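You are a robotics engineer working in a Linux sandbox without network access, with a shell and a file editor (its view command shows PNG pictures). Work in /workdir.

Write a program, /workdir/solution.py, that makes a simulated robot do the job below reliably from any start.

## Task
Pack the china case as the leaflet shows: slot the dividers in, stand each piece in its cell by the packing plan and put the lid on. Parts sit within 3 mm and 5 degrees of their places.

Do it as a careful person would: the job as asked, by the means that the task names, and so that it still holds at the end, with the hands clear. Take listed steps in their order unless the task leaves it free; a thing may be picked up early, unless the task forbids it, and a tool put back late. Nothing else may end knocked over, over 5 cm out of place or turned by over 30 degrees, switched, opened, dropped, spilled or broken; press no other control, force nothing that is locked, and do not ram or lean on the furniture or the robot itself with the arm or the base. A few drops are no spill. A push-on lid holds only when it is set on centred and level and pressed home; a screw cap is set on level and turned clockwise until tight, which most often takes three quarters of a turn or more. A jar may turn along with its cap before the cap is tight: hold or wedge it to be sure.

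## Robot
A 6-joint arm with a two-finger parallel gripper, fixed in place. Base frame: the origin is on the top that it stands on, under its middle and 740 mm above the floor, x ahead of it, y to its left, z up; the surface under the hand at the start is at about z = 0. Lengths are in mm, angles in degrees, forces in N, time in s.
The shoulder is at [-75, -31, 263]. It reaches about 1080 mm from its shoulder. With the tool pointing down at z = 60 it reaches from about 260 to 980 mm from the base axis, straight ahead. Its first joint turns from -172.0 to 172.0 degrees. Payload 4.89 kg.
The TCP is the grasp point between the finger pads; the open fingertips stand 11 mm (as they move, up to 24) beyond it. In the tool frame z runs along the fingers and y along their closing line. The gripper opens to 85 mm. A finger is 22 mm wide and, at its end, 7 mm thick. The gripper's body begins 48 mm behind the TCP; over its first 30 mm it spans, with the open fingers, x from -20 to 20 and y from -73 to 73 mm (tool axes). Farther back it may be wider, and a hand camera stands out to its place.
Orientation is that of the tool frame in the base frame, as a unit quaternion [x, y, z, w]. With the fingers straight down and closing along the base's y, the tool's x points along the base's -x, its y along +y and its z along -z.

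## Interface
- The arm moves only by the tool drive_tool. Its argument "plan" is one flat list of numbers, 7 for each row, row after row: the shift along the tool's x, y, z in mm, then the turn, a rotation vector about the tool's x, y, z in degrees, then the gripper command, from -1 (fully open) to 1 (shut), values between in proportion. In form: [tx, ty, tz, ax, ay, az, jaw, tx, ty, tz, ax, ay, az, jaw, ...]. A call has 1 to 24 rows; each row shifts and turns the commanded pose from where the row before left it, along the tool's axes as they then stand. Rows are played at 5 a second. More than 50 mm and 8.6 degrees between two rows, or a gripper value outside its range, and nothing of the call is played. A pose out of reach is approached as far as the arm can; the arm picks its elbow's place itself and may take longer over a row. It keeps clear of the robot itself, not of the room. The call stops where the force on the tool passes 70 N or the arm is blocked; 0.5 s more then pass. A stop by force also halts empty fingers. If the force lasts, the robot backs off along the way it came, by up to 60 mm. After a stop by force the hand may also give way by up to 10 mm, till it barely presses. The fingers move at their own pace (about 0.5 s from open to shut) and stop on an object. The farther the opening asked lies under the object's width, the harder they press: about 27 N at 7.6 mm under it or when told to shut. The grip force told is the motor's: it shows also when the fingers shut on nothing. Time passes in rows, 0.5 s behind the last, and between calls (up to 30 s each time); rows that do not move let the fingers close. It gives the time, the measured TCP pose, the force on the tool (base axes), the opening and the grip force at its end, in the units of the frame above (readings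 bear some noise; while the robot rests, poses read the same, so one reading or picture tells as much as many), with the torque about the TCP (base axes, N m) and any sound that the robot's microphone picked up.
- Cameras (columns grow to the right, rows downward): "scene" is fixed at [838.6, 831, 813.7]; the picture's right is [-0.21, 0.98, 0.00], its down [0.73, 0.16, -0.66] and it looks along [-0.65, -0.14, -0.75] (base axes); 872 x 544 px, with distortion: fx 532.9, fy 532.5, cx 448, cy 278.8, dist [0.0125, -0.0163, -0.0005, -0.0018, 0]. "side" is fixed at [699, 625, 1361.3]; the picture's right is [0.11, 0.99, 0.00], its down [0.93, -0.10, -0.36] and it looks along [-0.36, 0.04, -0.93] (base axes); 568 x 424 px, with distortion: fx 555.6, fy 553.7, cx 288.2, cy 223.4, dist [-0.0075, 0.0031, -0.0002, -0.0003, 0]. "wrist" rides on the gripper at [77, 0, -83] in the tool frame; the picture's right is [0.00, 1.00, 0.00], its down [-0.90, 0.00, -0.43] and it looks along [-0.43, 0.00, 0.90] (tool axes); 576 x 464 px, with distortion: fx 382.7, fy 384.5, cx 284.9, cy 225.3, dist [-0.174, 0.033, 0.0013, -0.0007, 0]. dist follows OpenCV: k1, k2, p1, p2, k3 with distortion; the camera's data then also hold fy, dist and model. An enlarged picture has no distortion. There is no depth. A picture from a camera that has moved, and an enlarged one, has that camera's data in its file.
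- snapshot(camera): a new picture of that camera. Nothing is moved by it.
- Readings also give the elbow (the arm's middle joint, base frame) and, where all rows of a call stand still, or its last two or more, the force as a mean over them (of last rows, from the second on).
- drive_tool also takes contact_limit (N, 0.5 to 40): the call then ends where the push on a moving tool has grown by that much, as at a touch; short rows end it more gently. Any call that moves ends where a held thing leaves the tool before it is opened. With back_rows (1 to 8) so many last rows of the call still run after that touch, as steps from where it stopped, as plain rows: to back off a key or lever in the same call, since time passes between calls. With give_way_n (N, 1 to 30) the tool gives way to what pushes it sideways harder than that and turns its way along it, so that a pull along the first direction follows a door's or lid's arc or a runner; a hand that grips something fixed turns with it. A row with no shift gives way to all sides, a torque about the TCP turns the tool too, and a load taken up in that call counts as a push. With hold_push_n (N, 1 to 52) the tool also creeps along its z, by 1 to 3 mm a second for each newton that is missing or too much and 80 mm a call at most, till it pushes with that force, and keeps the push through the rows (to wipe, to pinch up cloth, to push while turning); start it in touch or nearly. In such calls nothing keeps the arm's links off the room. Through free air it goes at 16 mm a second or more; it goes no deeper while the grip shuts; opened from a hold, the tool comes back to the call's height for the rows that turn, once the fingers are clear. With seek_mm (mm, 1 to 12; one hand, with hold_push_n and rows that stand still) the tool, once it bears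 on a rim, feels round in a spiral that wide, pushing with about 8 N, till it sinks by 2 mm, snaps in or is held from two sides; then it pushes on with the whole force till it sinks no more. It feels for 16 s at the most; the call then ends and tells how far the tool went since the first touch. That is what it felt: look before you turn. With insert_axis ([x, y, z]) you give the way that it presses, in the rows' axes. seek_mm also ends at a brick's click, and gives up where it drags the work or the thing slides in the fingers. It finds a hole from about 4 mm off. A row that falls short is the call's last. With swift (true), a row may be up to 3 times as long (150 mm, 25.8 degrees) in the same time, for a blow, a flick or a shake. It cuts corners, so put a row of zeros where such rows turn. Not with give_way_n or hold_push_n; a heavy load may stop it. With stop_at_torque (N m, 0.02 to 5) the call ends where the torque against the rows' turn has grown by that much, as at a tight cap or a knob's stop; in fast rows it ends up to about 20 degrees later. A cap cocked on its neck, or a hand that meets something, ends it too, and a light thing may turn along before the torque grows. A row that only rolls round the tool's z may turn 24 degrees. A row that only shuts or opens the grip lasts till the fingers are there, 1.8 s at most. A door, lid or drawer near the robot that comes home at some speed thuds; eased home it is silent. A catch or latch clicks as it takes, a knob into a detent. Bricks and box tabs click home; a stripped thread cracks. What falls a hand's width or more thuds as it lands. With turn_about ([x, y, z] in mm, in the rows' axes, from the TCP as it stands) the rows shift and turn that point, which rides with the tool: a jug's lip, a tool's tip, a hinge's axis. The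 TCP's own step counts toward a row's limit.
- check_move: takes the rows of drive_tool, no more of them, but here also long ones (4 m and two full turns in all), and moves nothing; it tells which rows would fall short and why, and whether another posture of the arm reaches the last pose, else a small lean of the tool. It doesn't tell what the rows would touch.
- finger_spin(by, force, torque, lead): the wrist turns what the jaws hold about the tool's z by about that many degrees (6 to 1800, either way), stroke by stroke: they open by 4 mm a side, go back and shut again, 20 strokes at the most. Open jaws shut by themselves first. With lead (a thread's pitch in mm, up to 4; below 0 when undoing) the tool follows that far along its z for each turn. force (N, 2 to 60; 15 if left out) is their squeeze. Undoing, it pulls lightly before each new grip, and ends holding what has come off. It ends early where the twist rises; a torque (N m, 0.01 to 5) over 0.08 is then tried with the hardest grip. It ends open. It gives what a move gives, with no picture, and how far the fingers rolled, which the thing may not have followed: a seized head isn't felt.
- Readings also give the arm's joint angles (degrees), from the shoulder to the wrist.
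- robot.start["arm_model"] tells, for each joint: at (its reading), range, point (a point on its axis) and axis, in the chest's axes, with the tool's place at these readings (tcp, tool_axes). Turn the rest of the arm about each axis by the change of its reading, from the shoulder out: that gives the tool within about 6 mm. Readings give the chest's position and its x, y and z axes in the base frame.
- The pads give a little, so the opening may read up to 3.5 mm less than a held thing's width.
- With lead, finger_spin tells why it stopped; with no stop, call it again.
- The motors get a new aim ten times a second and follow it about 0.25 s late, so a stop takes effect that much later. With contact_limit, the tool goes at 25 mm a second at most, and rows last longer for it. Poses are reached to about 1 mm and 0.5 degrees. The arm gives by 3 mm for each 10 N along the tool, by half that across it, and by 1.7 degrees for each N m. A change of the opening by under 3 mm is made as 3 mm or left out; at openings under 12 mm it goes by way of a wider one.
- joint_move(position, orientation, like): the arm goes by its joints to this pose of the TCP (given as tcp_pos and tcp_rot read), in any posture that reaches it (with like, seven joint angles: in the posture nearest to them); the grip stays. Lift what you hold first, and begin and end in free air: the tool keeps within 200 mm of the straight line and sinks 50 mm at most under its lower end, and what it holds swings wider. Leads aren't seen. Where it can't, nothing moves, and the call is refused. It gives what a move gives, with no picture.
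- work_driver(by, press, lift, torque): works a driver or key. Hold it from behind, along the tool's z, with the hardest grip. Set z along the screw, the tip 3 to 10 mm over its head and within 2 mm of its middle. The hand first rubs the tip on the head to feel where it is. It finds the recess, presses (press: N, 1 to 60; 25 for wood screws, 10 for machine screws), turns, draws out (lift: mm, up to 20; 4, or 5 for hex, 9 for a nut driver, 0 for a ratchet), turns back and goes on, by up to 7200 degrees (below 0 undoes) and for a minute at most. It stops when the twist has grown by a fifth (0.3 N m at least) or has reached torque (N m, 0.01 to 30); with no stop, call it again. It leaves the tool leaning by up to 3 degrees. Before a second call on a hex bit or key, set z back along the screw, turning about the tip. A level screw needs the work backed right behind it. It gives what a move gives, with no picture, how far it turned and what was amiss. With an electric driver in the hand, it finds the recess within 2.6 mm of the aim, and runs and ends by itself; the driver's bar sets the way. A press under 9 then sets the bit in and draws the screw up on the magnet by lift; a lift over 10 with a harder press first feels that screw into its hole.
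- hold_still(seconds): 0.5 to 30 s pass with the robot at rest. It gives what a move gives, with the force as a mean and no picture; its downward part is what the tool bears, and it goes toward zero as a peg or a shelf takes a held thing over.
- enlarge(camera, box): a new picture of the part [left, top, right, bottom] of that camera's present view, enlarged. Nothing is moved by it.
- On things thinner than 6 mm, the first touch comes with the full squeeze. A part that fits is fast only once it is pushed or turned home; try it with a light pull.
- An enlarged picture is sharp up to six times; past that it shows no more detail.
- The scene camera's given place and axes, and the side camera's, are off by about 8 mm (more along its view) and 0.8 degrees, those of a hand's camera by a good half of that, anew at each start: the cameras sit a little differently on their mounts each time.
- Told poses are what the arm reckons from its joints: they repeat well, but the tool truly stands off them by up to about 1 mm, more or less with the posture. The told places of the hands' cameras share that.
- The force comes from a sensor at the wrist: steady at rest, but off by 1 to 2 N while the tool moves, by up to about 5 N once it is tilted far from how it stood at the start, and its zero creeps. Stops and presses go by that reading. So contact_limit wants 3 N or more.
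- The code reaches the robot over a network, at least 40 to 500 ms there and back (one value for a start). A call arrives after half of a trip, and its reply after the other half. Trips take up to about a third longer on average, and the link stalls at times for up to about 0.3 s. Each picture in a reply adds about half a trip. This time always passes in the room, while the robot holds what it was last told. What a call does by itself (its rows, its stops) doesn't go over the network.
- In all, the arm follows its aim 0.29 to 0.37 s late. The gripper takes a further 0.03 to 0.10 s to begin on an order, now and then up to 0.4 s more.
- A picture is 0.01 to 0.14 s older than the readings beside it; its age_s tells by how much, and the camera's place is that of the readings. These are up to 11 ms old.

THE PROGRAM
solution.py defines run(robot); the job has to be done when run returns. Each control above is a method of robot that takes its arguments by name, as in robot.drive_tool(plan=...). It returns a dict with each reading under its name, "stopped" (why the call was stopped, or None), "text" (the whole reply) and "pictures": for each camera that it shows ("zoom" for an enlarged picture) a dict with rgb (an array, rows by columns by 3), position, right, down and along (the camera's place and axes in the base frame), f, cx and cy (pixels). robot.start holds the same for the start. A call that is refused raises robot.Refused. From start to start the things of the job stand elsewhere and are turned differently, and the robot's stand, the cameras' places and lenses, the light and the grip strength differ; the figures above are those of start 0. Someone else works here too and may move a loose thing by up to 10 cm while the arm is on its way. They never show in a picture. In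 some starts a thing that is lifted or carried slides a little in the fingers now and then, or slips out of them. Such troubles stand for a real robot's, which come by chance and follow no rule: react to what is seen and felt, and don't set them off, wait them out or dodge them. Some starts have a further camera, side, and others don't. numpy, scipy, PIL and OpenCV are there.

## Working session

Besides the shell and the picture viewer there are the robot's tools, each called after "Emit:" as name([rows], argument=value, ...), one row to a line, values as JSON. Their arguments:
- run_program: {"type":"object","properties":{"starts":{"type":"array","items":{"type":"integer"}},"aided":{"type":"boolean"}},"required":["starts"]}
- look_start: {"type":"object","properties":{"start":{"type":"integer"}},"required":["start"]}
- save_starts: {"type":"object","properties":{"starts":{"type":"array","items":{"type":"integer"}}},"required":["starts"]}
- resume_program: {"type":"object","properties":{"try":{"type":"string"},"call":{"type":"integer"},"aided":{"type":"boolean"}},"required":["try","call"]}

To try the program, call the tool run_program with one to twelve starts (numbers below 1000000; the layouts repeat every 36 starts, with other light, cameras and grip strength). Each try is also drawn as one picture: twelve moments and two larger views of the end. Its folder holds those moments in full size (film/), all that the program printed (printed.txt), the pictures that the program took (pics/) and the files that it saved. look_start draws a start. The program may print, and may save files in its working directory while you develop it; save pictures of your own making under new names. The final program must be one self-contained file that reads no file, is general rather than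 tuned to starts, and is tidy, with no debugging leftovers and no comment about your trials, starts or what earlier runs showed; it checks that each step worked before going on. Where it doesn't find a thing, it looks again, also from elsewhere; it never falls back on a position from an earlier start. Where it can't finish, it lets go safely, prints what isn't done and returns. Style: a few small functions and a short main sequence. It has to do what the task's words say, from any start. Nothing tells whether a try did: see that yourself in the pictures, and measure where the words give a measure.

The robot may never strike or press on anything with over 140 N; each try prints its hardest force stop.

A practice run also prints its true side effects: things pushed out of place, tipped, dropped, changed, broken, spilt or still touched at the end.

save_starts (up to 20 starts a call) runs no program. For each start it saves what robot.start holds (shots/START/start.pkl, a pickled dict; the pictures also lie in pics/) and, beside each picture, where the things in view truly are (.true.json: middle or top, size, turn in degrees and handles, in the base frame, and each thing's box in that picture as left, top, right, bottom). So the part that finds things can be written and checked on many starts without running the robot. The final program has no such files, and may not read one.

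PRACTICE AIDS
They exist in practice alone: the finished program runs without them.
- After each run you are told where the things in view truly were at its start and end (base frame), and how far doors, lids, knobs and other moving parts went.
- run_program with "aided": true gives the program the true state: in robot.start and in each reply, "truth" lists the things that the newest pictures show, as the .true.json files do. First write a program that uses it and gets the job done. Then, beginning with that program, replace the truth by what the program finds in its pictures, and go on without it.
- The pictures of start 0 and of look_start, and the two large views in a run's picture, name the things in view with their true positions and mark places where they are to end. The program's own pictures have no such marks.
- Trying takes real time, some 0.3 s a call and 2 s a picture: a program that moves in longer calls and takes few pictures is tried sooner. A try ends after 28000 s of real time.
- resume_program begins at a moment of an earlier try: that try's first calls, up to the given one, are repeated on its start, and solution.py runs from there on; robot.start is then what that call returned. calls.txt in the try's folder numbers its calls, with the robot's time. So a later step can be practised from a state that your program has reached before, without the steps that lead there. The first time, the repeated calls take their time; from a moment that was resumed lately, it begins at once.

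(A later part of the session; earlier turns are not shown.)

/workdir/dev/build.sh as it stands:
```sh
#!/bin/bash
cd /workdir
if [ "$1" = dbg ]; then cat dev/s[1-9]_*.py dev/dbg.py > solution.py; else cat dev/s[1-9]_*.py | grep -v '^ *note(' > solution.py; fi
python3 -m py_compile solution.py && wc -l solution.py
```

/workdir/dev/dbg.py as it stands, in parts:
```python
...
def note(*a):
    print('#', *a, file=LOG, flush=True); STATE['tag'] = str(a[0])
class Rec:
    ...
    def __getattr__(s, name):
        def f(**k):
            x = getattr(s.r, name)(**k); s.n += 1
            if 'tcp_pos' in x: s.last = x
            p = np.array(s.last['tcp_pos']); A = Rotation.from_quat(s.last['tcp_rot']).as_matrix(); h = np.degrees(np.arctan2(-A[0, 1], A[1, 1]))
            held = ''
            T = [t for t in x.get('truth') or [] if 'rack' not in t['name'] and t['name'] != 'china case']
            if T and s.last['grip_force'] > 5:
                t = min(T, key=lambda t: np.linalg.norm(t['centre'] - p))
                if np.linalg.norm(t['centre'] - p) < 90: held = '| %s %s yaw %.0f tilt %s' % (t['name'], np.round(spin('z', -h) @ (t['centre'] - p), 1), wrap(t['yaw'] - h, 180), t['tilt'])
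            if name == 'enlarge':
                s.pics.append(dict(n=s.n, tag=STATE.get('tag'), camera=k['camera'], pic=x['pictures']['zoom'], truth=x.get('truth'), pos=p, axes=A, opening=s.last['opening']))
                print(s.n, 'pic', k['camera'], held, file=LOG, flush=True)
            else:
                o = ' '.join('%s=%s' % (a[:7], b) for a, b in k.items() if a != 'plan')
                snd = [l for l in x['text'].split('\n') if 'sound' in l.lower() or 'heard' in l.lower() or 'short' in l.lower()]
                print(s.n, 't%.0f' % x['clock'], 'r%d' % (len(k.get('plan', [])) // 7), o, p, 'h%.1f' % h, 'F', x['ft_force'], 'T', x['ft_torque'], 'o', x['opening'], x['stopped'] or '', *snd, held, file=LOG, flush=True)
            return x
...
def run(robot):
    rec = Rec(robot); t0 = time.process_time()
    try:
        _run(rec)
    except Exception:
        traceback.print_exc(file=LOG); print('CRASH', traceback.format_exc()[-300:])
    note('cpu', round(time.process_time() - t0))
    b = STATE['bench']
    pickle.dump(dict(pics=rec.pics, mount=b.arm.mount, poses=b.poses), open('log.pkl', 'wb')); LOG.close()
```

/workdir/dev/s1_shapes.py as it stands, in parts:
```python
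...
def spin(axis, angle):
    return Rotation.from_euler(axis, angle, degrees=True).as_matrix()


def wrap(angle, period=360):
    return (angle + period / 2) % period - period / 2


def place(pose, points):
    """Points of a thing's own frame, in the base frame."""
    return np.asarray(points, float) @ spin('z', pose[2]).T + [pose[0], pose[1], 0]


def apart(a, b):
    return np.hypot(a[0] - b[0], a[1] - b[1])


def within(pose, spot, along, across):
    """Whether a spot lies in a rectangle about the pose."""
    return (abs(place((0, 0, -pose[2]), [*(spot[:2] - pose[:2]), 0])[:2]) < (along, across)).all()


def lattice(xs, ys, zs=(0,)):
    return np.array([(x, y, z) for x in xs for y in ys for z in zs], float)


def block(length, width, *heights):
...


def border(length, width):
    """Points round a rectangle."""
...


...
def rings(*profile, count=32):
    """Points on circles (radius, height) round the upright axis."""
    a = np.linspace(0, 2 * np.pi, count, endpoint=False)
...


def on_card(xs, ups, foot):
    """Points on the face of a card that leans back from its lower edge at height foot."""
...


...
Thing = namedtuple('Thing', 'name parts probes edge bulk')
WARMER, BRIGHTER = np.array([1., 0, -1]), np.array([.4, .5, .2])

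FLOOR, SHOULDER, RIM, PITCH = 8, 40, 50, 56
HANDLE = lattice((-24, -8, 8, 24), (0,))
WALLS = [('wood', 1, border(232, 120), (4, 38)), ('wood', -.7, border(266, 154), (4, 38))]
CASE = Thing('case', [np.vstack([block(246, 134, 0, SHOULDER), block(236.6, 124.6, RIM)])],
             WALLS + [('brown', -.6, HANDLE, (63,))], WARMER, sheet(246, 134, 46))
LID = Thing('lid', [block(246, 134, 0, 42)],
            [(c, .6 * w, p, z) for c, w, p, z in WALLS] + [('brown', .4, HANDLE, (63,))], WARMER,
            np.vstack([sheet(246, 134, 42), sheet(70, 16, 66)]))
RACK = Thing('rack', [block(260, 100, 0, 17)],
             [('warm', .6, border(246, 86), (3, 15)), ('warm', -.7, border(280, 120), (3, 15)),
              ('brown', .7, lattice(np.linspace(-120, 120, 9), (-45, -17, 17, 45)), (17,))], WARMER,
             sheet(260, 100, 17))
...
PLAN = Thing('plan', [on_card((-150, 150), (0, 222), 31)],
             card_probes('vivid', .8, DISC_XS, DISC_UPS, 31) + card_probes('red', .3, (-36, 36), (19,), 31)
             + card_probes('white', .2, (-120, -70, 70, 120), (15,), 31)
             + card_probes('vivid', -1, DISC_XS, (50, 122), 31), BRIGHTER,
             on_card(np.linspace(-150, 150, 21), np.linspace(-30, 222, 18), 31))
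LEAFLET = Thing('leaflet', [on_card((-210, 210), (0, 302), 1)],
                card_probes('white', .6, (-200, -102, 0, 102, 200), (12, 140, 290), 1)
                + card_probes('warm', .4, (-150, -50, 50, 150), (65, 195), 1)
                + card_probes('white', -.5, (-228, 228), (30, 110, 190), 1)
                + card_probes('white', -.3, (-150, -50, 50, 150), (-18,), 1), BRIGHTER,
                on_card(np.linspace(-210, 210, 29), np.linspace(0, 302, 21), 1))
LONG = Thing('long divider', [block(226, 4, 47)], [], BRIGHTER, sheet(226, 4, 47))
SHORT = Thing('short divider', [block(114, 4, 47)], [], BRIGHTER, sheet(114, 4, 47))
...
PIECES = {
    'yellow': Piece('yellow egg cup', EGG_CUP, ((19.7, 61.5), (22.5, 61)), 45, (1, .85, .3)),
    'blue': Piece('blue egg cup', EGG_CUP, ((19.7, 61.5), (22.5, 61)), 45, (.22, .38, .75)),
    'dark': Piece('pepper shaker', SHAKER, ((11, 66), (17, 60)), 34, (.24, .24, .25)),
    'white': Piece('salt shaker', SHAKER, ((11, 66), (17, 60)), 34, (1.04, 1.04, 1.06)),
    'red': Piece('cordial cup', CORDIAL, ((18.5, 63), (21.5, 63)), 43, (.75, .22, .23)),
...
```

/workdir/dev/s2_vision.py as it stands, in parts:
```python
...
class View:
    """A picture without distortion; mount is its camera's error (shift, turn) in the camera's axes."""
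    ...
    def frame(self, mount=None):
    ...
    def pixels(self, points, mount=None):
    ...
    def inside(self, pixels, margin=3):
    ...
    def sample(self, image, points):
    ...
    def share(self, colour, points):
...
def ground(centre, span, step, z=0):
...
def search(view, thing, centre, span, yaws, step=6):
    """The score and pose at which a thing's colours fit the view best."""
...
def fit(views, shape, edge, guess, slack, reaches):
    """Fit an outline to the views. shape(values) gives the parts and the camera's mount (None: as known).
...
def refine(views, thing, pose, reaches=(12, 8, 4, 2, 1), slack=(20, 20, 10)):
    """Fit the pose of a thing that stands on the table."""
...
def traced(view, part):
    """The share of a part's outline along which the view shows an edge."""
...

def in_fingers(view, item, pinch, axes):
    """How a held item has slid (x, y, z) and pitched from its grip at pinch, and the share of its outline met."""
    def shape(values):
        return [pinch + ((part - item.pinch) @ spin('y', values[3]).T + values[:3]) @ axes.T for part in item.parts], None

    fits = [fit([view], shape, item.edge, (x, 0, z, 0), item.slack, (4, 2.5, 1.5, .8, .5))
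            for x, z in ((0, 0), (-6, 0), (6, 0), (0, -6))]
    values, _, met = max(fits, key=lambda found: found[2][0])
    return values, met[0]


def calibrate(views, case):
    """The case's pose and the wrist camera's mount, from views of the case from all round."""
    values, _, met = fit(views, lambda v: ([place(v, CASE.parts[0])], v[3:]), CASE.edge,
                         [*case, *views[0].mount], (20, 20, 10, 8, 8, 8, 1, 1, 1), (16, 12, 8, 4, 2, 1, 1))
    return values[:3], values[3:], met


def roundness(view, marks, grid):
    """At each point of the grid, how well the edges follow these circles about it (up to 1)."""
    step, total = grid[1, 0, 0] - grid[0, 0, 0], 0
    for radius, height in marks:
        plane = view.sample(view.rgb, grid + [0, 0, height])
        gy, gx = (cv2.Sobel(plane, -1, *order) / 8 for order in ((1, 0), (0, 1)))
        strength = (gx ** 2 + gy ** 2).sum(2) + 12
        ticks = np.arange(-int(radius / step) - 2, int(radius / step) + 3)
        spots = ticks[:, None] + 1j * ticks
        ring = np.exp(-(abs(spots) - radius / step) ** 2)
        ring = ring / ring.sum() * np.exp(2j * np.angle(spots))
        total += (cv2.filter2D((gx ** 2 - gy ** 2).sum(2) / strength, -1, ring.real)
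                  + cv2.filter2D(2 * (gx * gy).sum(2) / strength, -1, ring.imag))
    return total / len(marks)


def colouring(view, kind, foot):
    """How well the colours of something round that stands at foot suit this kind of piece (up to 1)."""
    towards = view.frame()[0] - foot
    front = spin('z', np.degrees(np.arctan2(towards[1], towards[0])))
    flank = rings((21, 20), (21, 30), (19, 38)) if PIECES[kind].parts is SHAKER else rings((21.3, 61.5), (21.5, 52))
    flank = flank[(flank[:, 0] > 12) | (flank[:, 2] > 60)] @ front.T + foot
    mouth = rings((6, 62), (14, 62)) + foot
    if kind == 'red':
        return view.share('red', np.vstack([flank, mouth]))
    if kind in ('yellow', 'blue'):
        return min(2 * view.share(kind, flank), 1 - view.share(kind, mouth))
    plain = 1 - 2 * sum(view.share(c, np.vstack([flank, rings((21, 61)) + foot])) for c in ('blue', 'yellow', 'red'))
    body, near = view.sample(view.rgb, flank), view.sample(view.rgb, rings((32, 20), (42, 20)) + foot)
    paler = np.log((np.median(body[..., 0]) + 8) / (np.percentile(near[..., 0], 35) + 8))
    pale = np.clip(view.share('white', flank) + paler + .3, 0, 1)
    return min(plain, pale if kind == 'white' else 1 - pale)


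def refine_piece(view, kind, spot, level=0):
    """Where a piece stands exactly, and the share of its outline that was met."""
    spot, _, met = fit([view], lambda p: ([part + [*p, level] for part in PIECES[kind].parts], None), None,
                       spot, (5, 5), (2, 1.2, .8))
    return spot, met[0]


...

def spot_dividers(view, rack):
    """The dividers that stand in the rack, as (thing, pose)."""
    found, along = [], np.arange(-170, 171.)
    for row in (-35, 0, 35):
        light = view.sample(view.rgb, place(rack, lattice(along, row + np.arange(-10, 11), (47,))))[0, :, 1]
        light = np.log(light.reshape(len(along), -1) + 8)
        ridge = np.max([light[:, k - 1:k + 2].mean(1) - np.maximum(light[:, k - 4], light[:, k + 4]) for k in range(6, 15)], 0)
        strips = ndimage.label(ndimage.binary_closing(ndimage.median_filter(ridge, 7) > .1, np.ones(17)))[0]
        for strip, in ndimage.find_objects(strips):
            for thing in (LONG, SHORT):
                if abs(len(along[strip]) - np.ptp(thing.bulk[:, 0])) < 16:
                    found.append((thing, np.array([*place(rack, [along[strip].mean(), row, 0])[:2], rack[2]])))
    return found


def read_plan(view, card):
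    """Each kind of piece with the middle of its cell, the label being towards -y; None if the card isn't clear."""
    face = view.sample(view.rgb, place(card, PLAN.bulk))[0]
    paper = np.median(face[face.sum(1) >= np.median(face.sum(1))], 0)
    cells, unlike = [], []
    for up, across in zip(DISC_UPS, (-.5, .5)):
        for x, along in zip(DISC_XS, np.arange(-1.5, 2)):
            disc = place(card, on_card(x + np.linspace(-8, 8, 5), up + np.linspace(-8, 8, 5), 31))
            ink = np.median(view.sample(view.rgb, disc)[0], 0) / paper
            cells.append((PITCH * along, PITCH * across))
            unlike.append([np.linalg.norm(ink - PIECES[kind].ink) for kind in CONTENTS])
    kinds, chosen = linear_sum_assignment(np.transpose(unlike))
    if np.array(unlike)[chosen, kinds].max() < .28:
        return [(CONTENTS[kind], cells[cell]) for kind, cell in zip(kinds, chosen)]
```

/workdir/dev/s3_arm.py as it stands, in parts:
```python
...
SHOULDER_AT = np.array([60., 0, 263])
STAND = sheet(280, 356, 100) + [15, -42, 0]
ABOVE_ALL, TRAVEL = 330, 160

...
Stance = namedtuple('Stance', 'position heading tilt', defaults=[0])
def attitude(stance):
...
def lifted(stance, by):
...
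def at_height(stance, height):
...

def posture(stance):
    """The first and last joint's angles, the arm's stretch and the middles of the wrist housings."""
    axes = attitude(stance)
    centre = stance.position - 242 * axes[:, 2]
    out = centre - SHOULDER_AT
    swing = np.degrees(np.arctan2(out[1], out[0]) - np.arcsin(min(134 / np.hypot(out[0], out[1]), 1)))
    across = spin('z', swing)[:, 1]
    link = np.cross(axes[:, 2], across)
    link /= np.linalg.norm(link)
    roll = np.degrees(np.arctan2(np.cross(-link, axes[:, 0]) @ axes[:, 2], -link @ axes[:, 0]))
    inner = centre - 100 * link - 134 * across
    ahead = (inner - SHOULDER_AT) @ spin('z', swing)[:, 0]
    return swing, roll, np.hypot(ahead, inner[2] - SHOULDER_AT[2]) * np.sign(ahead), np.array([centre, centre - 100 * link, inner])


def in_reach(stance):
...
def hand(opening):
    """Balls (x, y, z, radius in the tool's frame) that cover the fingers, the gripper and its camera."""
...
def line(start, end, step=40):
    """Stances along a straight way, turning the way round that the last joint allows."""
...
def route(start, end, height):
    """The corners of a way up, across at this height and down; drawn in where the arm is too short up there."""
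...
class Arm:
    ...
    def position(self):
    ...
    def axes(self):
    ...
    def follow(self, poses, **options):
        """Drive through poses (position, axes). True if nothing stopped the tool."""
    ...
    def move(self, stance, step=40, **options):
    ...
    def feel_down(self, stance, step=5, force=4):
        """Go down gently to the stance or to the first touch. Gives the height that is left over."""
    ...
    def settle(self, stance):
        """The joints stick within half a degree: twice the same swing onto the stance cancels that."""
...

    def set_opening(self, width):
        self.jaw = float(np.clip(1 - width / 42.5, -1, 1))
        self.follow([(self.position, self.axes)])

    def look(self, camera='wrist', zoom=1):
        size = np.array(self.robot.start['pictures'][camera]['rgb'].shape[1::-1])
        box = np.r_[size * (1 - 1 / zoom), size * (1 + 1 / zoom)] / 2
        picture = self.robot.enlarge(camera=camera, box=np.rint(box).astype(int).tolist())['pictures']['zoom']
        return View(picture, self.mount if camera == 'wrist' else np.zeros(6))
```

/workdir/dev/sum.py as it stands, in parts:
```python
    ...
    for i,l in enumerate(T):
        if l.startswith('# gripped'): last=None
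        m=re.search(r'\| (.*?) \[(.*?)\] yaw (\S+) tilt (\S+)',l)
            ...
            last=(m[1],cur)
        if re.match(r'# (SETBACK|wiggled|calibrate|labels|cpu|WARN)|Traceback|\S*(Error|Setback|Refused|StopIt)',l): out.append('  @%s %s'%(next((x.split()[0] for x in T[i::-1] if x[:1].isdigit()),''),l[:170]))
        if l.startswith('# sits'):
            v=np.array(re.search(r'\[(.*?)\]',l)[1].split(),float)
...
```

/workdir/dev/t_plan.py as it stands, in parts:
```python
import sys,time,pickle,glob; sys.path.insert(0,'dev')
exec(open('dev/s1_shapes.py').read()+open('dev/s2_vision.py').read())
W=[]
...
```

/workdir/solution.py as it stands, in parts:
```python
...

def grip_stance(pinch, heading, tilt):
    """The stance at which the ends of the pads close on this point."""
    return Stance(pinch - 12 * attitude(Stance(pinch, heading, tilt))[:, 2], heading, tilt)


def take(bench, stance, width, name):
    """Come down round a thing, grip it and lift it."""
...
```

View /workdir/v/a.png

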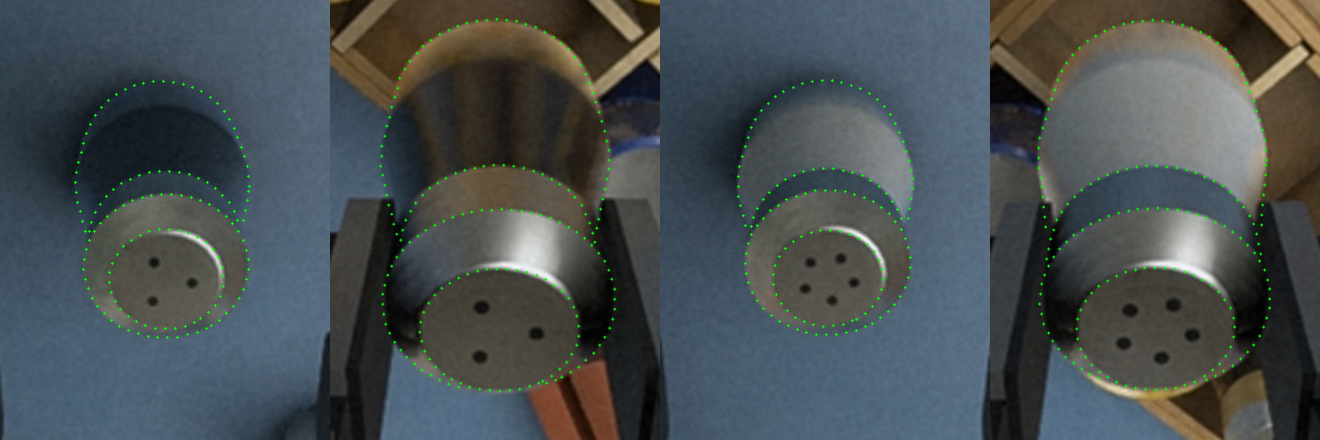

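```bash
cd /workdir && python3 - <<'E'
s=open('dev/s1_shapes.py').read()
a=s.index("LONG = Thing(")
s=s[:a]+'''
# What the hand carries, with its x along the hand's heading. The pads close at pinch on width.
# slack: how far the outline in the fingers may be fitted (x, y, z, pitch).
# end: a point on the end that shows a lengthwise slide, and how far beside it the background shows.
Item = namedtuple('Item', 'name parts edge pinch width slack end bottom')


def divider(name, length):
    return Item(name, [block(length, 4, 47)], BRIGHTER, np.array([76 - length / 2, 0, 36]), 4, (.01, .3, .01, .01),
                ((-length / 2, 0, 47), 3.4), border(length, 4) + [0, 0, 5])


def piece(name, parts, width):
    return Item(name, parts, None, np.array([0, 0, 57]), width, (6, .5, 6, 6), None, rings((21, 0), (22, 30), count=8))


LONG, SHORT = divider('long divider', 226), divider('short divider', 114)
COVER = Item('lid', [block(246, 134, 42)], WARMER, np.array([0, 0, 56]), 16, (.01, .5, 6, 4),
             ((-33.2, 0, 42), 13), border(246, 134))

EGG_CUP = [rings((19.7, 62)), rings((22.4, 62), (22, 48), (19.5, 34), (14, 24)), rings((19, 0), (19, 3))]
CORDIAL = [rings((18.5, 64)), rings((21.5, 64), (17.5, 0))]
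SHAKER = [rings((11, 66)), rings((11, 66), (16.5, 61.2)), rings((16.3, 57), (16.3, 49.5)),
          rings((16.3, 49.5), (21.5, 21), (21, 0))]

# circles: those that show whole from above. ink: its colour on the plan, against the paper's.
Kind = namedtuple('Kind', 'item circles ink')
KINDS = {
    'yellow': Kind(piece('yellow egg cup', EGG_CUP, 45), ((19.7, 62), (22.4, 62)), (1, .85, .3)),
    'blue': Kind(piece('blue egg cup', EGG_CUP, 45), ((19.7, 62), (22.4, 62)), (.22, .38, .75)),
    'dark': Kind(piece('pepper shaker', SHAKER, 34), ((11, 66), (16.5, 61.2)), (.24, .24, .25)),
    'white': Kind(piece('salt shaker', SHAKER, 34), ((11, 66), (16.5, 61.2)), (1.04, 1.04, 1.06)),
    'red': Kind(piece('cordial cup', CORDIAL, 43), ((18.5, 64), (21.5, 64)), (.75, .22, .23)),
}
CONTENTS = ('yellow', 'yellow', 'blue', 'blue', 'dark', 'white', 'red', 'red')  # in the leaflet's order
Sighting = namedtuple('Sighting', 'score kind foot')
'''
s=s.replace("on_card(np.linspace(-150, 150, 21), np.linspace(-30, 222, 18), 31))","on_card(np.linspace(-160, 160, 23), np.linspace(-30, 230, 19), 31) + [0, -10, 0])")
s=s.replace("on_card(np.linspace(-210, 210, 29), np.linspace(0, 302, 21), 1))","on_card(np.linspace(-220, 220, 31), np.linspace(0, 310, 22), 1) + [0, -10, 0])")
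s=s.replace("FLOOR, SHOULDER, RIM, PITCH = 8, 40, 50, 56\n","FLOOR, SHOULDER, RIM, PITCH = 8, 40, 50, 56\nMOUTH = block(220, 108, RIM)\n")
open('dev/s1_shapes.py','w').write(s)

s=open('dev/s2_vision.py').read()
a=s.index("def in_fingers"); b=s.index("def calibrate")
s=s[:a]+'''def end_shift(view, end, beside, axes):
    """How far along axes' x a strip's end lies from where it was expected; 0 if no end shows."""
    shifts, across = np.arange(-22, 22, .25), np.array([-1.15, -1, -.2, .2, 1, 1.15]) * beside
    points = end + lattice(shifts, across) @ axes.T
    lanes = np.log(view.sample(view.rgb, points) + 8).reshape(len(shifts), 3, 2, 3).mean(2)
    steps = lanes[:, ::2] - lanes[:, 1:2]
    contrast = np.linalg.norm(steps - .8 * steps.mean(2, keepdims=True), axis=2).min(1)
    contrast *= view.inside(view.pixels(end + shifts[:, None] * axes[:, 0]), 0)
    level = np.clip(np.median(contrast[shifts > 8]), .08, .4)
    gain = np.cumsum(.5 - np.minimum(contrast / level, 1))
    return shifts[gain.argmax()] if abs(shifts[gain.argmax()]) < 14 else 0


def in_fingers(view, item, pinch, axes):
    """How a held item has slid (x, y, z) and pitched from its grip at pinch, and the share of its outline met."""
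    def placed(points, values):
        return pinch + ((points - item.pinch) @ spin('y', values[3]).T + values[:3]) @ axes.T

    fits = [fit([view], lambda values: ([placed(part, values) for part in item.parts], None), item.edge,
                np.multiply(item.slack, start), item.slack, (4, 2.5, 1.5, .8, .5))
            for start in ((0, 0, 0, 0), (-1, 0, 0, 0), (1, 0, 0, 0), (0, 0, -1, 0))]
    values, _, met = max(fits, key=lambda found: found[2][0])
    if item.end:
        values[0] += end_shift(view, placed(item.end[0], values), item.end[1], axes @ spin('y', values[3]))
    return values, met[0]


def pin_down(view, thing, guess):
    """The pose of a thing near guess, and whether the view leaves no doubt of it."""
    options = []
    for span, turn in ((12, 4), (150, 40)):
        score, pose = search(view, thing, guess, span, guess[2] + np.arange(-turn, turn + 1, 4))
        pose, doubt, met = refine([view], thing, pose)
        mistaken = thing is not RACK and (traced(view, place(pose, MOUTH)) > .4) != (thing is CASE)
        options.append((score + met[0] - mistaken - (doubt.max() > 2), pose))
    quality, pose = max(options, key=lambda option: option[0])
    note('pin', thing.name, np.round([o[0] for o in options], 2), pose.round(1))
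    return pose, quality > 1.1


def stands_still(view, case):
    """Whether this view, even of a part, shows the case where it was."""
    pose, _, met = refine([view], CASE, case, (3, 2, 1), (.5, .5, .15))
    note('still', (pose - case).round(2), met.round(2))
    return met[0] > .35 and apart(pose, case) < 2.5


'''+s[b:]
a=s.index("def roundness")
s=s[:a]+s[a:].replace("def roundness(view, marks, grid)","def roundness(view, circles, grid)").replace("in marks:","in circles:").replace("len(marks)","len(circles)")
s=s.replace("if PIECES[kind].parts is SHAKER else rings((21.3, 61.5), (21.5, 52))","if kind in ('dark', 'white') else rings((21.3, 62), (21.5, 52))")
a=s.index("def refine_piece"); b=s.index("def spot_dividers")
s=s[:a]+'''def refine_piece(view, kind, foot):
    """Where a piece stands exactly, and the share of its outline that was met."""
    parts = KINDS[kind].item.parts[:None if foot[2] == 0 else 2]
    spot, _, met = fit([view], lambda p: ([part + [*p, foot[2]] for part in parts], None), None, foot[:2], (5, 5), (2, 1.2, .8))
    return np.array([*spot, foot[2]]), met[0]


def spot_pieces(view, centre, span):
    """Sightings of the pieces that stand round centre, and at its height."""
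    grid, found = ground(centre, span, 1.6, centre[2]), []
    shown = view.inside(view.pixels(grid + [0, 0, 62]), 10)
    for circles in dict.fromkeys(kind.circles for kind in KINDS.values()):
        score = roundness(view, circles, grid) * shown
        for i, j in np.argwhere((score > .4) & (score == cv2.dilate(score, np.ones((9, 9))))):
            suits, kind = max((colouring(view, kind, grid[i, j]), kind) for kind in KINDS if KINDS[kind].circles == circles)
            if suits > .45:
                foot, met = refine_piece(view, kind, grid[i, j])
                found.append(Sighting(score[i, j] + .3 * suits + met, kind, foot))
    return distinct(sighting for sighting in found if sighting.score > 1.5)


def distinct(sightings):
    """Of sightings at the same place the surest, and these in order."""
    kept = []
    for sighting in sorted(sightings, key=lambda sighting: -sighting.score):
        if all(apart(sighting.foot, other.foot) > 36 for other in kept):
            kept.append(sighting)
    return kept


def piece_in_cell(view, kind, middle):
    """Where a piece of this kind stands in the cell with this middle, or None."""
    grid = ground(middle, 40, 1, FLOOR)
    score = roundness(view, KINDS[kind].circles, grid)[33:-33, 33:-33]
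    foot, met = refine_piece(view, kind, grid[33:-33, 33:-33].reshape(-1, 3)[score.argmax()])
    note('sits', (foot - middle)[:2].round(1), kind, round(float(score.max()), 2), round(met, 2))
    return foot if score.max() + met > .9 else None


'''+s[b:]
s=s.replace("as (thing, pose)","as (item, pose)").replace("for thing in (LONG, SHORT):","for item in (LONG, SHORT):").replace("np.ptp(thing.bulk[:, 0])","np.ptp(item.bottom[:, 0])").replace("found.append((thing, np","found.append((item, np")
s=s.replace("PIECES[kind].ink","KINDS[kind].ink").replace("face = view.sample(view.rgb, place(card, PLAN.bulk))[0]","face = view.sample(view.rgb, place(card, on_card(np.linspace(-140, 140, 20), np.linspace(10, 210, 15), 31)))[0]")
open('dev/s2_vision.py','w').write(s)

s=open('dev/s3_arm.py').read()
s=s.replace("ABOVE_ALL, TRAVEL = 330, 160","ABOVE_ALL, TRAVEL = 330, 170")
a=s.index("    def look(")
s=s[:a]+'''    def look(self, camera='wrist'):
        height, width = self.robot.start['pictures'][camera]['rgb'].shape[:2]
        picture = self.robot.enlarge(camera=camera, box=[0, 0, width, height])['pictures']['zoom']
        return View(picture, self.mount if camera == 'wrist' else np.zeros(6))
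'''
s=s.replace("def posture(",'''def grip_stance(pinch, heading, tilt):
    """The stance at which the ends of the pads close on this point."""
    return Stance(pinch - PAD * attitude(Stance(pinch, heading, tilt))[:, 2], heading, tilt)


def posture(''')
s=s.replace("ABOVE_ALL, TRAVEL = 330, 170\n","ABOVE_ALL, TRAVEL = 330, 170\nPAD, TIP = 12, 24  # beyond the TCP: where the pads take hold, and the shut fingers' ends\n")
s=s.replace("    def set_opening(",'''    def wiggle(self, size, stance):
        """Feel about with a light push, along, across and by turning."""
        here, beats = self.position, np.linspace(0, 2 * np.pi, 25)[1:]
        way = [Stance(here + place((0, 0, stance.heading), [size * np.sin(t), size * np.sin(3 * t), 0]),
                      stance.heading + .4 * size * np.sin(2 * t), stance.tilt) for t in beats]
        down = self.axes.T @ [0, 0, -1]
        self.follow([(s.position, attitude(s)) for s in way], hold_push_n=3.5, insert_axis=down.tolist())

    def set_opening(''')
open('dev/s3_arm.py','w').write(s)
E
cat > dev/s4_bench.py <<'E'


# ---------------------------------------------------------------- the table

class Setback(Exception):
    """A step did not work out; it may be tried again."""


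def require(condition, otherwise):
    if not condition:
        raise Setback(otherwise)


class Bench:
    """What is known of the things on the table, and the ways of the hand among them."""

    def __init__(self, robot):
        self.arm = Arm(robot)
        self.poses, self.loose, self.packed = {}, [], {}
        self.held = None  # the item in the fingers and the stance at which it was taken
        self.cameras = [camera for camera in ('scene', 'side') if camera in robot.start['pictures']]
        eye, along = (np.array(robot.start['pictures']['scene'][key]) for key in ('position', 'along'))
        self.middle = (eye - along * eye[2] / along[2]) * [1, 1, 0]

    @property
    def case(self):
        return self.poses[CASE.name]

    def cell_floor(self, cell):
        return place(self.case, [*cell, FLOOR])

    def obstacles(self):
        points = [place(self.poses[thing.name], thing.bulk) for thing in (CASE, LID, RACK, PLAN, LEAFLET)
                  if thing.name in self.poses]
        feet = [sighting.foot for sighting in self.loose] + [self.cell_floor(cell) for cell in self.packed]
        return cKDTree(np.vstack([STAND, *points, *(rings((22, 62), (22, 50), count=20) + foot for foot in feet)]))

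    def room(self, stances, opening, obstacles):
        """The least gap between hand, wrist or load and the obstacles."""
        balls = hand(opening)
        if self.held:
            item, taken = self.held
            load = (item.bottom - item.pinch) @ attitude(taken._replace(heading=0)) + [0, 0, PAD]
            balls = np.vstack([balls, np.c_[load, np.full(len(load), 3)]])
        middles = [np.vstack([s.position + balls[:, :3] @ attitude(s).T, posture(s)[3]]) for s in stances]
        return (obstacles.query(middles)[0] - np.r_[balls[:, 3], 50, 50, 50]).min()

    def choose(self, stances, opening, wanted=12):
        """The first stance that is in reach and has the room wanted, else the roomiest."""
        obstacles, best = self.obstacles(), (-8, None)
        for stance in stances:
            if in_reach(stance) and in_reach(at_height(stance, max(TRAVEL, stance.position[2]))):
                room = self.room([stance], opening, obstacles)
                if room >= wanted:
                    return stance
                best = max(best, (room, stance), key=lambda option: option[0])
        note('WARN tight', best)
        require(best[1], 'the hand cannot get there')
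        return best[1]

    def go(self, stance):
        """Travel there, as low as the things on the way allow."""
        obstacles, start, ways = self.obstacles(), self.arm.stance, []
        for height in (TRAVEL, 220, 275, ABOVE_ALL):
            corners = route(start, stance, height)
            aloft = [s for a, b in zip(corners[1:4], corners[2:5]) for s in line(a, b, 20)]
            ways.append((min(self.room(aloft, self.arm.reading['opening'], obstacles), 12), -height, corners))
        note('go' if max(w[0] for w in ways) > 8 else 'WARN go', np.round([w[0] for w in ways]))
        corners = max(ways, key=lambda way: way[:2])[2]
        for last, corner in zip(corners, corners[1:]):
            if np.linalg.norm(corner.position - last.position) + abs(wrap(corner.heading - last.heading)) > 2:
                require(self.arm.move(corner), self.arm.reading['stopped'])

    def look_at(self, spot, height, heading):
        """A view from above, facing along heading or the opposite way as nearly as can be."""
        heading += 180 * (abs(wrap(heading - self.arm.stance.heading)) > 90)
        turns = (0, 180, 30, -30, 150, -150, 60, -60, 90, -90)
        self.go(self.choose((Stance(place((*spot[:2], heading + turn), [-short, 0, height]), heading + turn)
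                             for short in (0, 50, 100, 150, 220, 300) for turn in turns), 85))
        return self.arm.look()

    def tour(self):
        """Views of the whole table from the hand, beginning near it."""
        bearing = np.degrees(np.arctan2(self.middle[1], self.middle[0] - SHOULDER_AT[0]))
        stops = [Stance(place((*SHOULDER_AT[:2], bearing + turn), [out, 0, ABOVE_ALL]), bearing + turn + facing)
                 for turn in (-42, -14, 14, 42) for out, facing in ((480, 0), (790, 0), (420, 140))]
        self.arm.set_opening(85)
        while stops:
            stops.sort(key=lambda stop: -apart(stop.position, self.arm.position))
            self.go(stops.pop())
            yield self.arm.look()

    def all_views(self):
        return chain(map(self.arm.look, self.cameras), self.tour())

    def glimpse(self, view, thing):
        """Roughly where a thing is, and how well its colours fit there."""
        return search(view, thing, self.middle, 620, range(0, 360 if thing is PLAN or thing is LEAFLET else 180, 5))

    def guesses(self, thing):
        if thing.name in self.poses:
            yield self.poses[thing.name]
        for view in self.all_views():
            score, pose = self.glimpse(view, thing)
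            if score > .4:
                yield pose

    def find(self, thing, height=220):
        """Go and look at a thing: where it was, else where the fixed cameras or a tour show it."""
        self.arm.set_opening(85)
        for guess in self.guesses(thing):
            for _ in range(2):
                view = self.look_at(guess, height, guess[2] + 90)
                pose, sure = pin_down(view, thing, guess)
                if apart(pose, guess) < 25:
                    break
                guess = pose
            if sure:
                before = self.poses.get(thing.name, pose)[2]
                self.poses[thing.name] = np.array([*pose[:2], before + wrap(pose[2] - before, 180)])
                return view
        raise Setback(f'the {thing.name} is not to be seen')

    def note_pieces(self, view):
        """Add the pieces that this view shows standing on the table, or in a cell that isn't packed yet."""
        for seen in spot_pieces(view, self.middle, 620):
            if within(self.case, seen.foot, 130, 75):
                if any(apart(seen.foot, self.cell_floor(cell)) < 28 for cell in self.packed):
                    continue
                seen = next(iter(spot_pieces(view, seen.foot + [0, 0, FLOOR], 40)), seen)
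            self.loose = distinct(self.loose + [seen])

    def claim_piece(self, kind):
        """Where a loose piece of this kind was seen; it is struck off the list."""
        views = self.tour()
        while not any(seen.kind == kind for seen in self.loose):
            view = next(views, None)
            require(view, f'no {KINDS[kind].item.name} is to be seen')
            self.note_pieces(view)
        return self.loose.pop([seen.kind for seen in self.loose].index(kind)).foot
E
cat > dev/s5_job.py <<'E'


# ---------------------------------------------------------------- handling

TILTS = (0, -10, -20, 10, -30, 20, -38, -45)


def approach(bench, item, foot, headings, spread):
    """Open the fingers and bring them over an item; the hand leans only for want of reach or room."""
    stance = bench.choose((grip_stance(place((*foot[:2], heading), item.pinch + [0, 0, foot[2]]), heading, tilt)
                           for tilt in TILTS for heading in headings), item.width + spread, 3)
    note('approach', item.name, stance.position.round(), round(stance.heading), stance.tilt)
    bench.arm.set_opening(item.width + spread)
    bench.go(lifted(stance, 50))
    return stance


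def take(bench, item, stance):
    """Come down round an item, grip it and lift it."""
    arm = bench.arm
    arm.move(lifted(stance, 45))
    require(arm.feel_down(stance) < 2.5, f'something is in the way at the {item.name}')
    arm.set_opening(0)
    require(-4 < arm.reading['opening'] - item.width < 1.7 and arm.reading['opening'] > 1.5, f'the fingers missed the {item.name}')
    bench.held = item, stance
    note('gripped', item.name)
    require(arm.move(at_height(stance, TRAVEL), step=20), arm.reading['stopped'])


def carry(bench, spot, turns):
    """Bring the held item to the case and look how it lies in the fingers. Gives the stance that seats it at spot."""
    arm, (item, taken) = bench.arm, bench.held

    def seat(heading, slid=np.zeros(4)):
        pinch = item.pinch - spin('y', -slid[3]) @ slid[:3] + [0, 0, spot[2]]
        return grip_stance(place((*place(bench.case, spot)[:2], heading), pinch), heading, taken.tilt + slid[3])

    headings = sorted(bench.case[2] + np.array(turns), key=lambda heading: abs(wrap(heading - taken.heading)))
    heading = bench.choose((at_height(seat(heading), TRAVEL) for heading in headings), item.width).heading
    lens = attitude(Stance(None, 0, taken.tilt)) @ [77, 0, -83]
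    ahead = lens[0] + (TRAVEL + lens[2] - RIM) * np.tan(np.radians(25 + taken.tilt))
    bench.go(bench.choose((Stance(place((*bench.case[:2], heading), [-ahead * part, 0, TRAVEL + up]), heading, taken.tilt)
                           for part in (1, .6, 0) for up in (0, 50)), item.width))
    view = arm.look()
    require(item is COVER or stands_still(view, bench.case), 'the case has moved')
    level = arm.axes @ attitude(Stance(None, 0, taken.tilt)).T
    slid, met = in_fingers(view, item, arm.position + PAD * arm.axes[:, 2], level)
    note('slid', item.name, slid.round(1), round(met, 2))
    require(item.end or met > .55, f'the {item.name} does not sit right in the fingers')
    bench.go(at_height(seat(heading, slid), TRAVEL))
    return seat(heading, slid)


def insert(bench, seat, depth, spare):
    """Lower the held item into a snug seat this deep, feeling for the way in if it lands on the rim."""
    arm, over = bench.arm, lifted(seat, depth + 12)
    if arm.feel_down(over) > 2.5:
        return False
    arm.settle(over)
    left = arm.feel_down(lifted(seat, -2), step=2, force=3) - 2
    for size in (1, 1.6, 2.4):
        if left < spare or arm.reading['opening'] < 1.5:
            break
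        arm.wiggle(size, seat)
        left = arm.feel_down(at_height(arm.stance, seat.position[2] - 2), step=2, force=3) - 2
        note('wiggled', size, round(left, 1))
    note('seated', round(left, 1))
    return left < spare


def let_go(bench, spread=10):
    arm = bench.arm
    arm.set_opening(arm.reading['opening'] + spread)
    bench.held = None
    if arm.position[2] < TRAVEL:
        arm.move(at_height(arm.stance, TRAVEL), step=20)


def press(bench, point, heading):
    """Press on a point with the shut fingers. Gives how much too high it stays."""
    arm, aim = bench.arm, Stance(point + [0, 0, TIP], heading)
    arm.set_opening(0)
    bench.go(lifted(bench.choose((aim, aim._replace(heading=heading + 180)), 0, -5), 45))
    aim = aim._replace(heading=arm.stance.heading)
    arm.feel_down(lifted(aim, 6), force=8)
    left = arm.feel_down(lifted(aim, -4), step=1, force=10) - 4
    arm.move(at_height(aim, TRAVEL), step=20)
    note('pressed', round(left, 1))
    return left


def recover(bench):
    """After a setback: put back what is still held, and look round."""
    arm = bench.arm
    if bench.held and arm.reading['opening'] > 1.5:
        item, taken = bench.held
        arm.move(at_height(arm.stance, TRAVEL), step=10)
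        bench.go(at_height(taken, TRAVEL))
        if item is LONG or item is SHORT:
            insert(bench, taken, 12, 3)
        arm.feel_down(lifted(taken, -3), step=3, force=6)
    let_go(bench, 14)
    arm.set_opening(85)
    arm.look('scene')
    if CASE.name in bench.poses:
        view = bench.look_at(arm.position, 280, arm.stance.heading)
        bench.find(CASE)
        bench.note_pieces(view)


# ---------------------------------------------------------------- the job

def survey(bench):
    """Find the things, the side of the case that bears the label, and how the wrist camera truly sits."""
    arm = bench.arm
    arm.move(at_height(arm.stance, ABOVE_ALL))
    fixed = [arm.look(camera) for camera in bench.cameras]
    for thing in (PLAN, LEAFLET, LID, RACK, CASE):
        score, pose = max((bench.glimpse(view, thing) for view in fixed), key=lambda found: found[0])
        note('glimpse', thing.name, round(score, 2), pose.round())
        if score > .45:
            bench.poses[thing.name] = pose
    bench.find(CASE, ABOVE_ALL)
    case, views = bench.case, []
    above = Stance(np.array([*case[:2], ABOVE_ALL]), 0)
    for turn in range(-150, 151, 60):
        bench.go(above._replace(heading=posture(above)[0] + turn))
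        views.append(arm.look())
    for side, back, height in ((90, 115, 200), (90, -10, 170), (-90, -10, 170), (-90, 115, 200)):
        bench.go(bench.choose((Stance(place(case + [0, 0, side + turn], [-back, 0, height + up]), case[2] + side + turn)
                               for up in (0, 50, 100) for turn in (0, 15, -15, 30, -30)), 85))
        views.append(arm.look())
    case, mount, met = calibrate(views, case)
    note('calibrate', case.round(2), mount.round(2), met.round(2))
    require(met.min() > .45, 'the case did not stay in its place')
    arm.mount[:] = mount
    labels = [label_share(views, case + [0, 0, turn]) for turn in (0, 180)]
    note('labels', np.round(labels, 2))
    require(max(labels) > max(.1, 3 * min(labels)), 'the label on the case is not to be seen')
    bench.poses[CASE.name] = case + [0, 0, 180 * np.argmax(labels)]
    for view in views[:6]:
        bench.note_pieces(view)
    note('pieces', ' '.join('%s(%.0f,%.0f)' % (s.kind, *s.foot[:2]) for s in bench.loose))


def study_plan(bench):
    for view in bench.all_views():
        plan = read_plan(view, bench.glimpse(view, PLAN)[1])
        if plan:
            return plan
    raise Setback('the packing plan cannot be read')


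def slot_divider(bench, item, along):
    bench.find(CASE)
    view = bench.find(RACK)
    found = [pose for seen, pose in spot_dividers(view, bench.poses[RACK.name]) if seen is item]
    require(found, f'no {item.name} is in the rack')
    pose = refine([view], item, min(found, key=lambda pose: apart(pose, SHOULDER_AT)), (5, 3, 2, 1), (3, 3, 1))[0]
    take(bench, item, approach(bench, item, [*pose[:2], 0], (pose[2], pose[2] + 180), 16))
    seat = carry(bench, [along, 0, FLOOR - 5], (0, 180) if item is LONG else (90, 270))
    require(insert(bench, seat, RIM - FLOOR, 14), f'the {item.name} does not go into its slots')
    let_go(bench)
    left = press(bench, place((*bench.cell_floor((along, 0))[:2], seat.heading), [16, 0, RIM]), seat.heading)
    require(abs(left) < 1.8, f'the {item.name} is not home')


def pack_piece(bench, kind, cell):
    arm, item = bench.arm, KINDS[kind].item
    foot = bench.claim_piece(kind)
    headings = arm.stance.heading + np.array(sorted(range(-180, 180, 15), key=abs))
    stance = approach(bench, item, foot, headings, 11 if foot[2] else 16)
    found = [seen.foot for seen in spot_pieces(arm.look(), foot, 45) if seen.kind == kind and apart(seen.foot, foot) < 20]
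    require(found, f'the {item.name} is no longer there')
    take(bench, item, grip_stance(found[0] + item.pinch, *stance[1:]))
    seat = carry(bench, [*cell, FLOOR], (45, 135, 225, 315))
    require(arm.feel_down(lifted(seat, 7)) < 2.5, f'the {item.name} does not go into its cell')
    left = arm.feel_down(lifted(seat, -5), step=1.5, force=3) - 5
    note('placed', round(left, 1))
    require(arm.reading['stopped'], f'the {item.name} finds no floor')
    let_go(bench)
    arm.set_opening(85)
    check_cell(bench, bench.look_at(bench.cell_floor(cell), TRAVEL, seat.heading), kind, cell)


def check_cell(bench, view, kind, cell):
    """A piece that stands off the middle of its cell counts as loose again."""
    foot = piece_in_cell(view, kind, bench.cell_floor(cell))
    require(foot is not None, f'the {KINDS[kind].item.name} does not stand in its cell')
    if apart(foot, bench.cell_floor(cell)) > 2:
        bench.loose.insert(0, Sighting(9, kind, foot))
        raise Setback(f'the {KINDS[kind].item.name} stands off the middle of its cell')
    bench.packed[cell] = kind


def close_lid(bench):
    view = bench.find(CASE)
    for cell, kind in bench.packed.items():
        piece_in_cell(view, kind, bench.cell_floor(cell))
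    bench.find(LID)
    pose = bench.poses.pop(LID.name)
    take(bench, COVER, approach(bench, COVER, [*pose[:2], 0], (pose[2], pose[2] + 180), 20))
    seat = carry(bench, [0, 0, SHOULDER], (0, 180))
    require(insert(bench, seat, RIM - SHOULDER, 3), 'the lid does not go on')
    let_go(bench, 20)
    require(abs(press(bench, place(bench.case, [0, 0, SHOULDER + 66]), seat.heading)) < 1.8, 'the lid is not home')


def persist(bench, step, *details):
    for _ in range(5):
        try:
            return step(bench, *details)
        except Setback as setback:
            note('SETBACK', setback)
            reason = setback
            recover(bench)
    raise reason


def run(robot):
    bench = Bench(robot)
    persist(bench, survey)
    plan = persist(bench, study_plan)
    persist(bench, slot_divider, LONG, 0)
    for along in (-PITCH, 0, PITCH):
        persist(bench, slot_divider, SHORT, along)
    for kind, cell in plan:
        persist(bench, pack_piece, kind, cell)
    persist(bench, close_lid)
    bench.arm.set_opening(85)
    bench.look_at(bench.case, 280, bench.case[2] + 90)
E
python3 - <<'E'
s=open('/workdir/dev/s2_vision.py').read()
s=s.replace("def roundness(",'''def label_share(views, case):
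    """How much of the label shows on the case's -y side, in the views from that side."""
    label = place(case, lattice(np.linspace(-32, 32, 17), (-67,), np.linspace(12, 28, 5)))
    outward = -spin('z', case[2])[:, 1]
    return max((view.share('red', label) for view in views if (view.frame()[0] - label[0]) @ outward > 60), default=0)


def roundness(''')
open('/workdir/dev/s2_vision.py','w').write(s)
s=open('/workdir/dev/s4_bench.py').read()
s=s.replace("                require(self.arm.move(corner), self.arm.reading['stopped'])","                require(self.arm.move(corner), 'the arm was stopped on its way, or lost its load')")
open('/workdir/dev/s4_bench.py','w').write(s)
s=open('/workdir/dev/s5_job.py').read()
s=s.replace("step=20), arm.reading['stopped'])","step=20), f'the {item.name} slipped out of the fingers')")
open('/workdir/dev/s5_job.py','w').write(s)
s=open('/workdir/dev/dbg.py').read()
s=s.replace("x['stopped'] or ''","(x['stopped'] or '')[:50]").replace("    pickle.dump(dict(pics","    STATE['bench'].arm.look('scene'); final_report(rec)\n    pickle.dump(dict(pics")
s+='''def final_report(rec):
    T = {}
    for p in rec.pics[-2:]:
        for t in p['truth'] or []: T[(t['name'], tuple(t['centre']))] = t
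    note('final', [(t['name'], t['centre'], t['yaw'], t['tilt']) for t in T.values()])
'''
open('/workdir/dev/dbg.py','w').write(s)
s=open('/workdir/dev/sum.py').read()
s=s.replace("        if l.startswith('# gripped'): last=None","        if l.startswith('# gripped') or ' o 85' in l or l.startswith('# approach'): last=None")
s=s.replace("(SETBACK|wiggled|calibrate|labels|cpu|WARN)","(SETBACK|wiggled|cpu|WARN)")
s=s.replace("        if l.startswith('# sits'):","""        if l.startswith('# slid'):
            v=np.array(re.search(r'\\[(.*?)\\]',l)[1].split(),float)
            if np.abs(v).max()>2.5: out.append('  '+l+'  '+next(x for x in T[i::-1] if ' pic ' in x).split('|')[-1])
        if 'held thing left' in l: out.append('  SLIP '+l[:70])
        if l.startswith('# sits'):""")
open('/workdir/dev/sum.py','w').write(s)
E
dev/build.sh dbg; python3 -m pyflakes solution.py 2>/dev/null | head
```

```text
1036 solution.py
```

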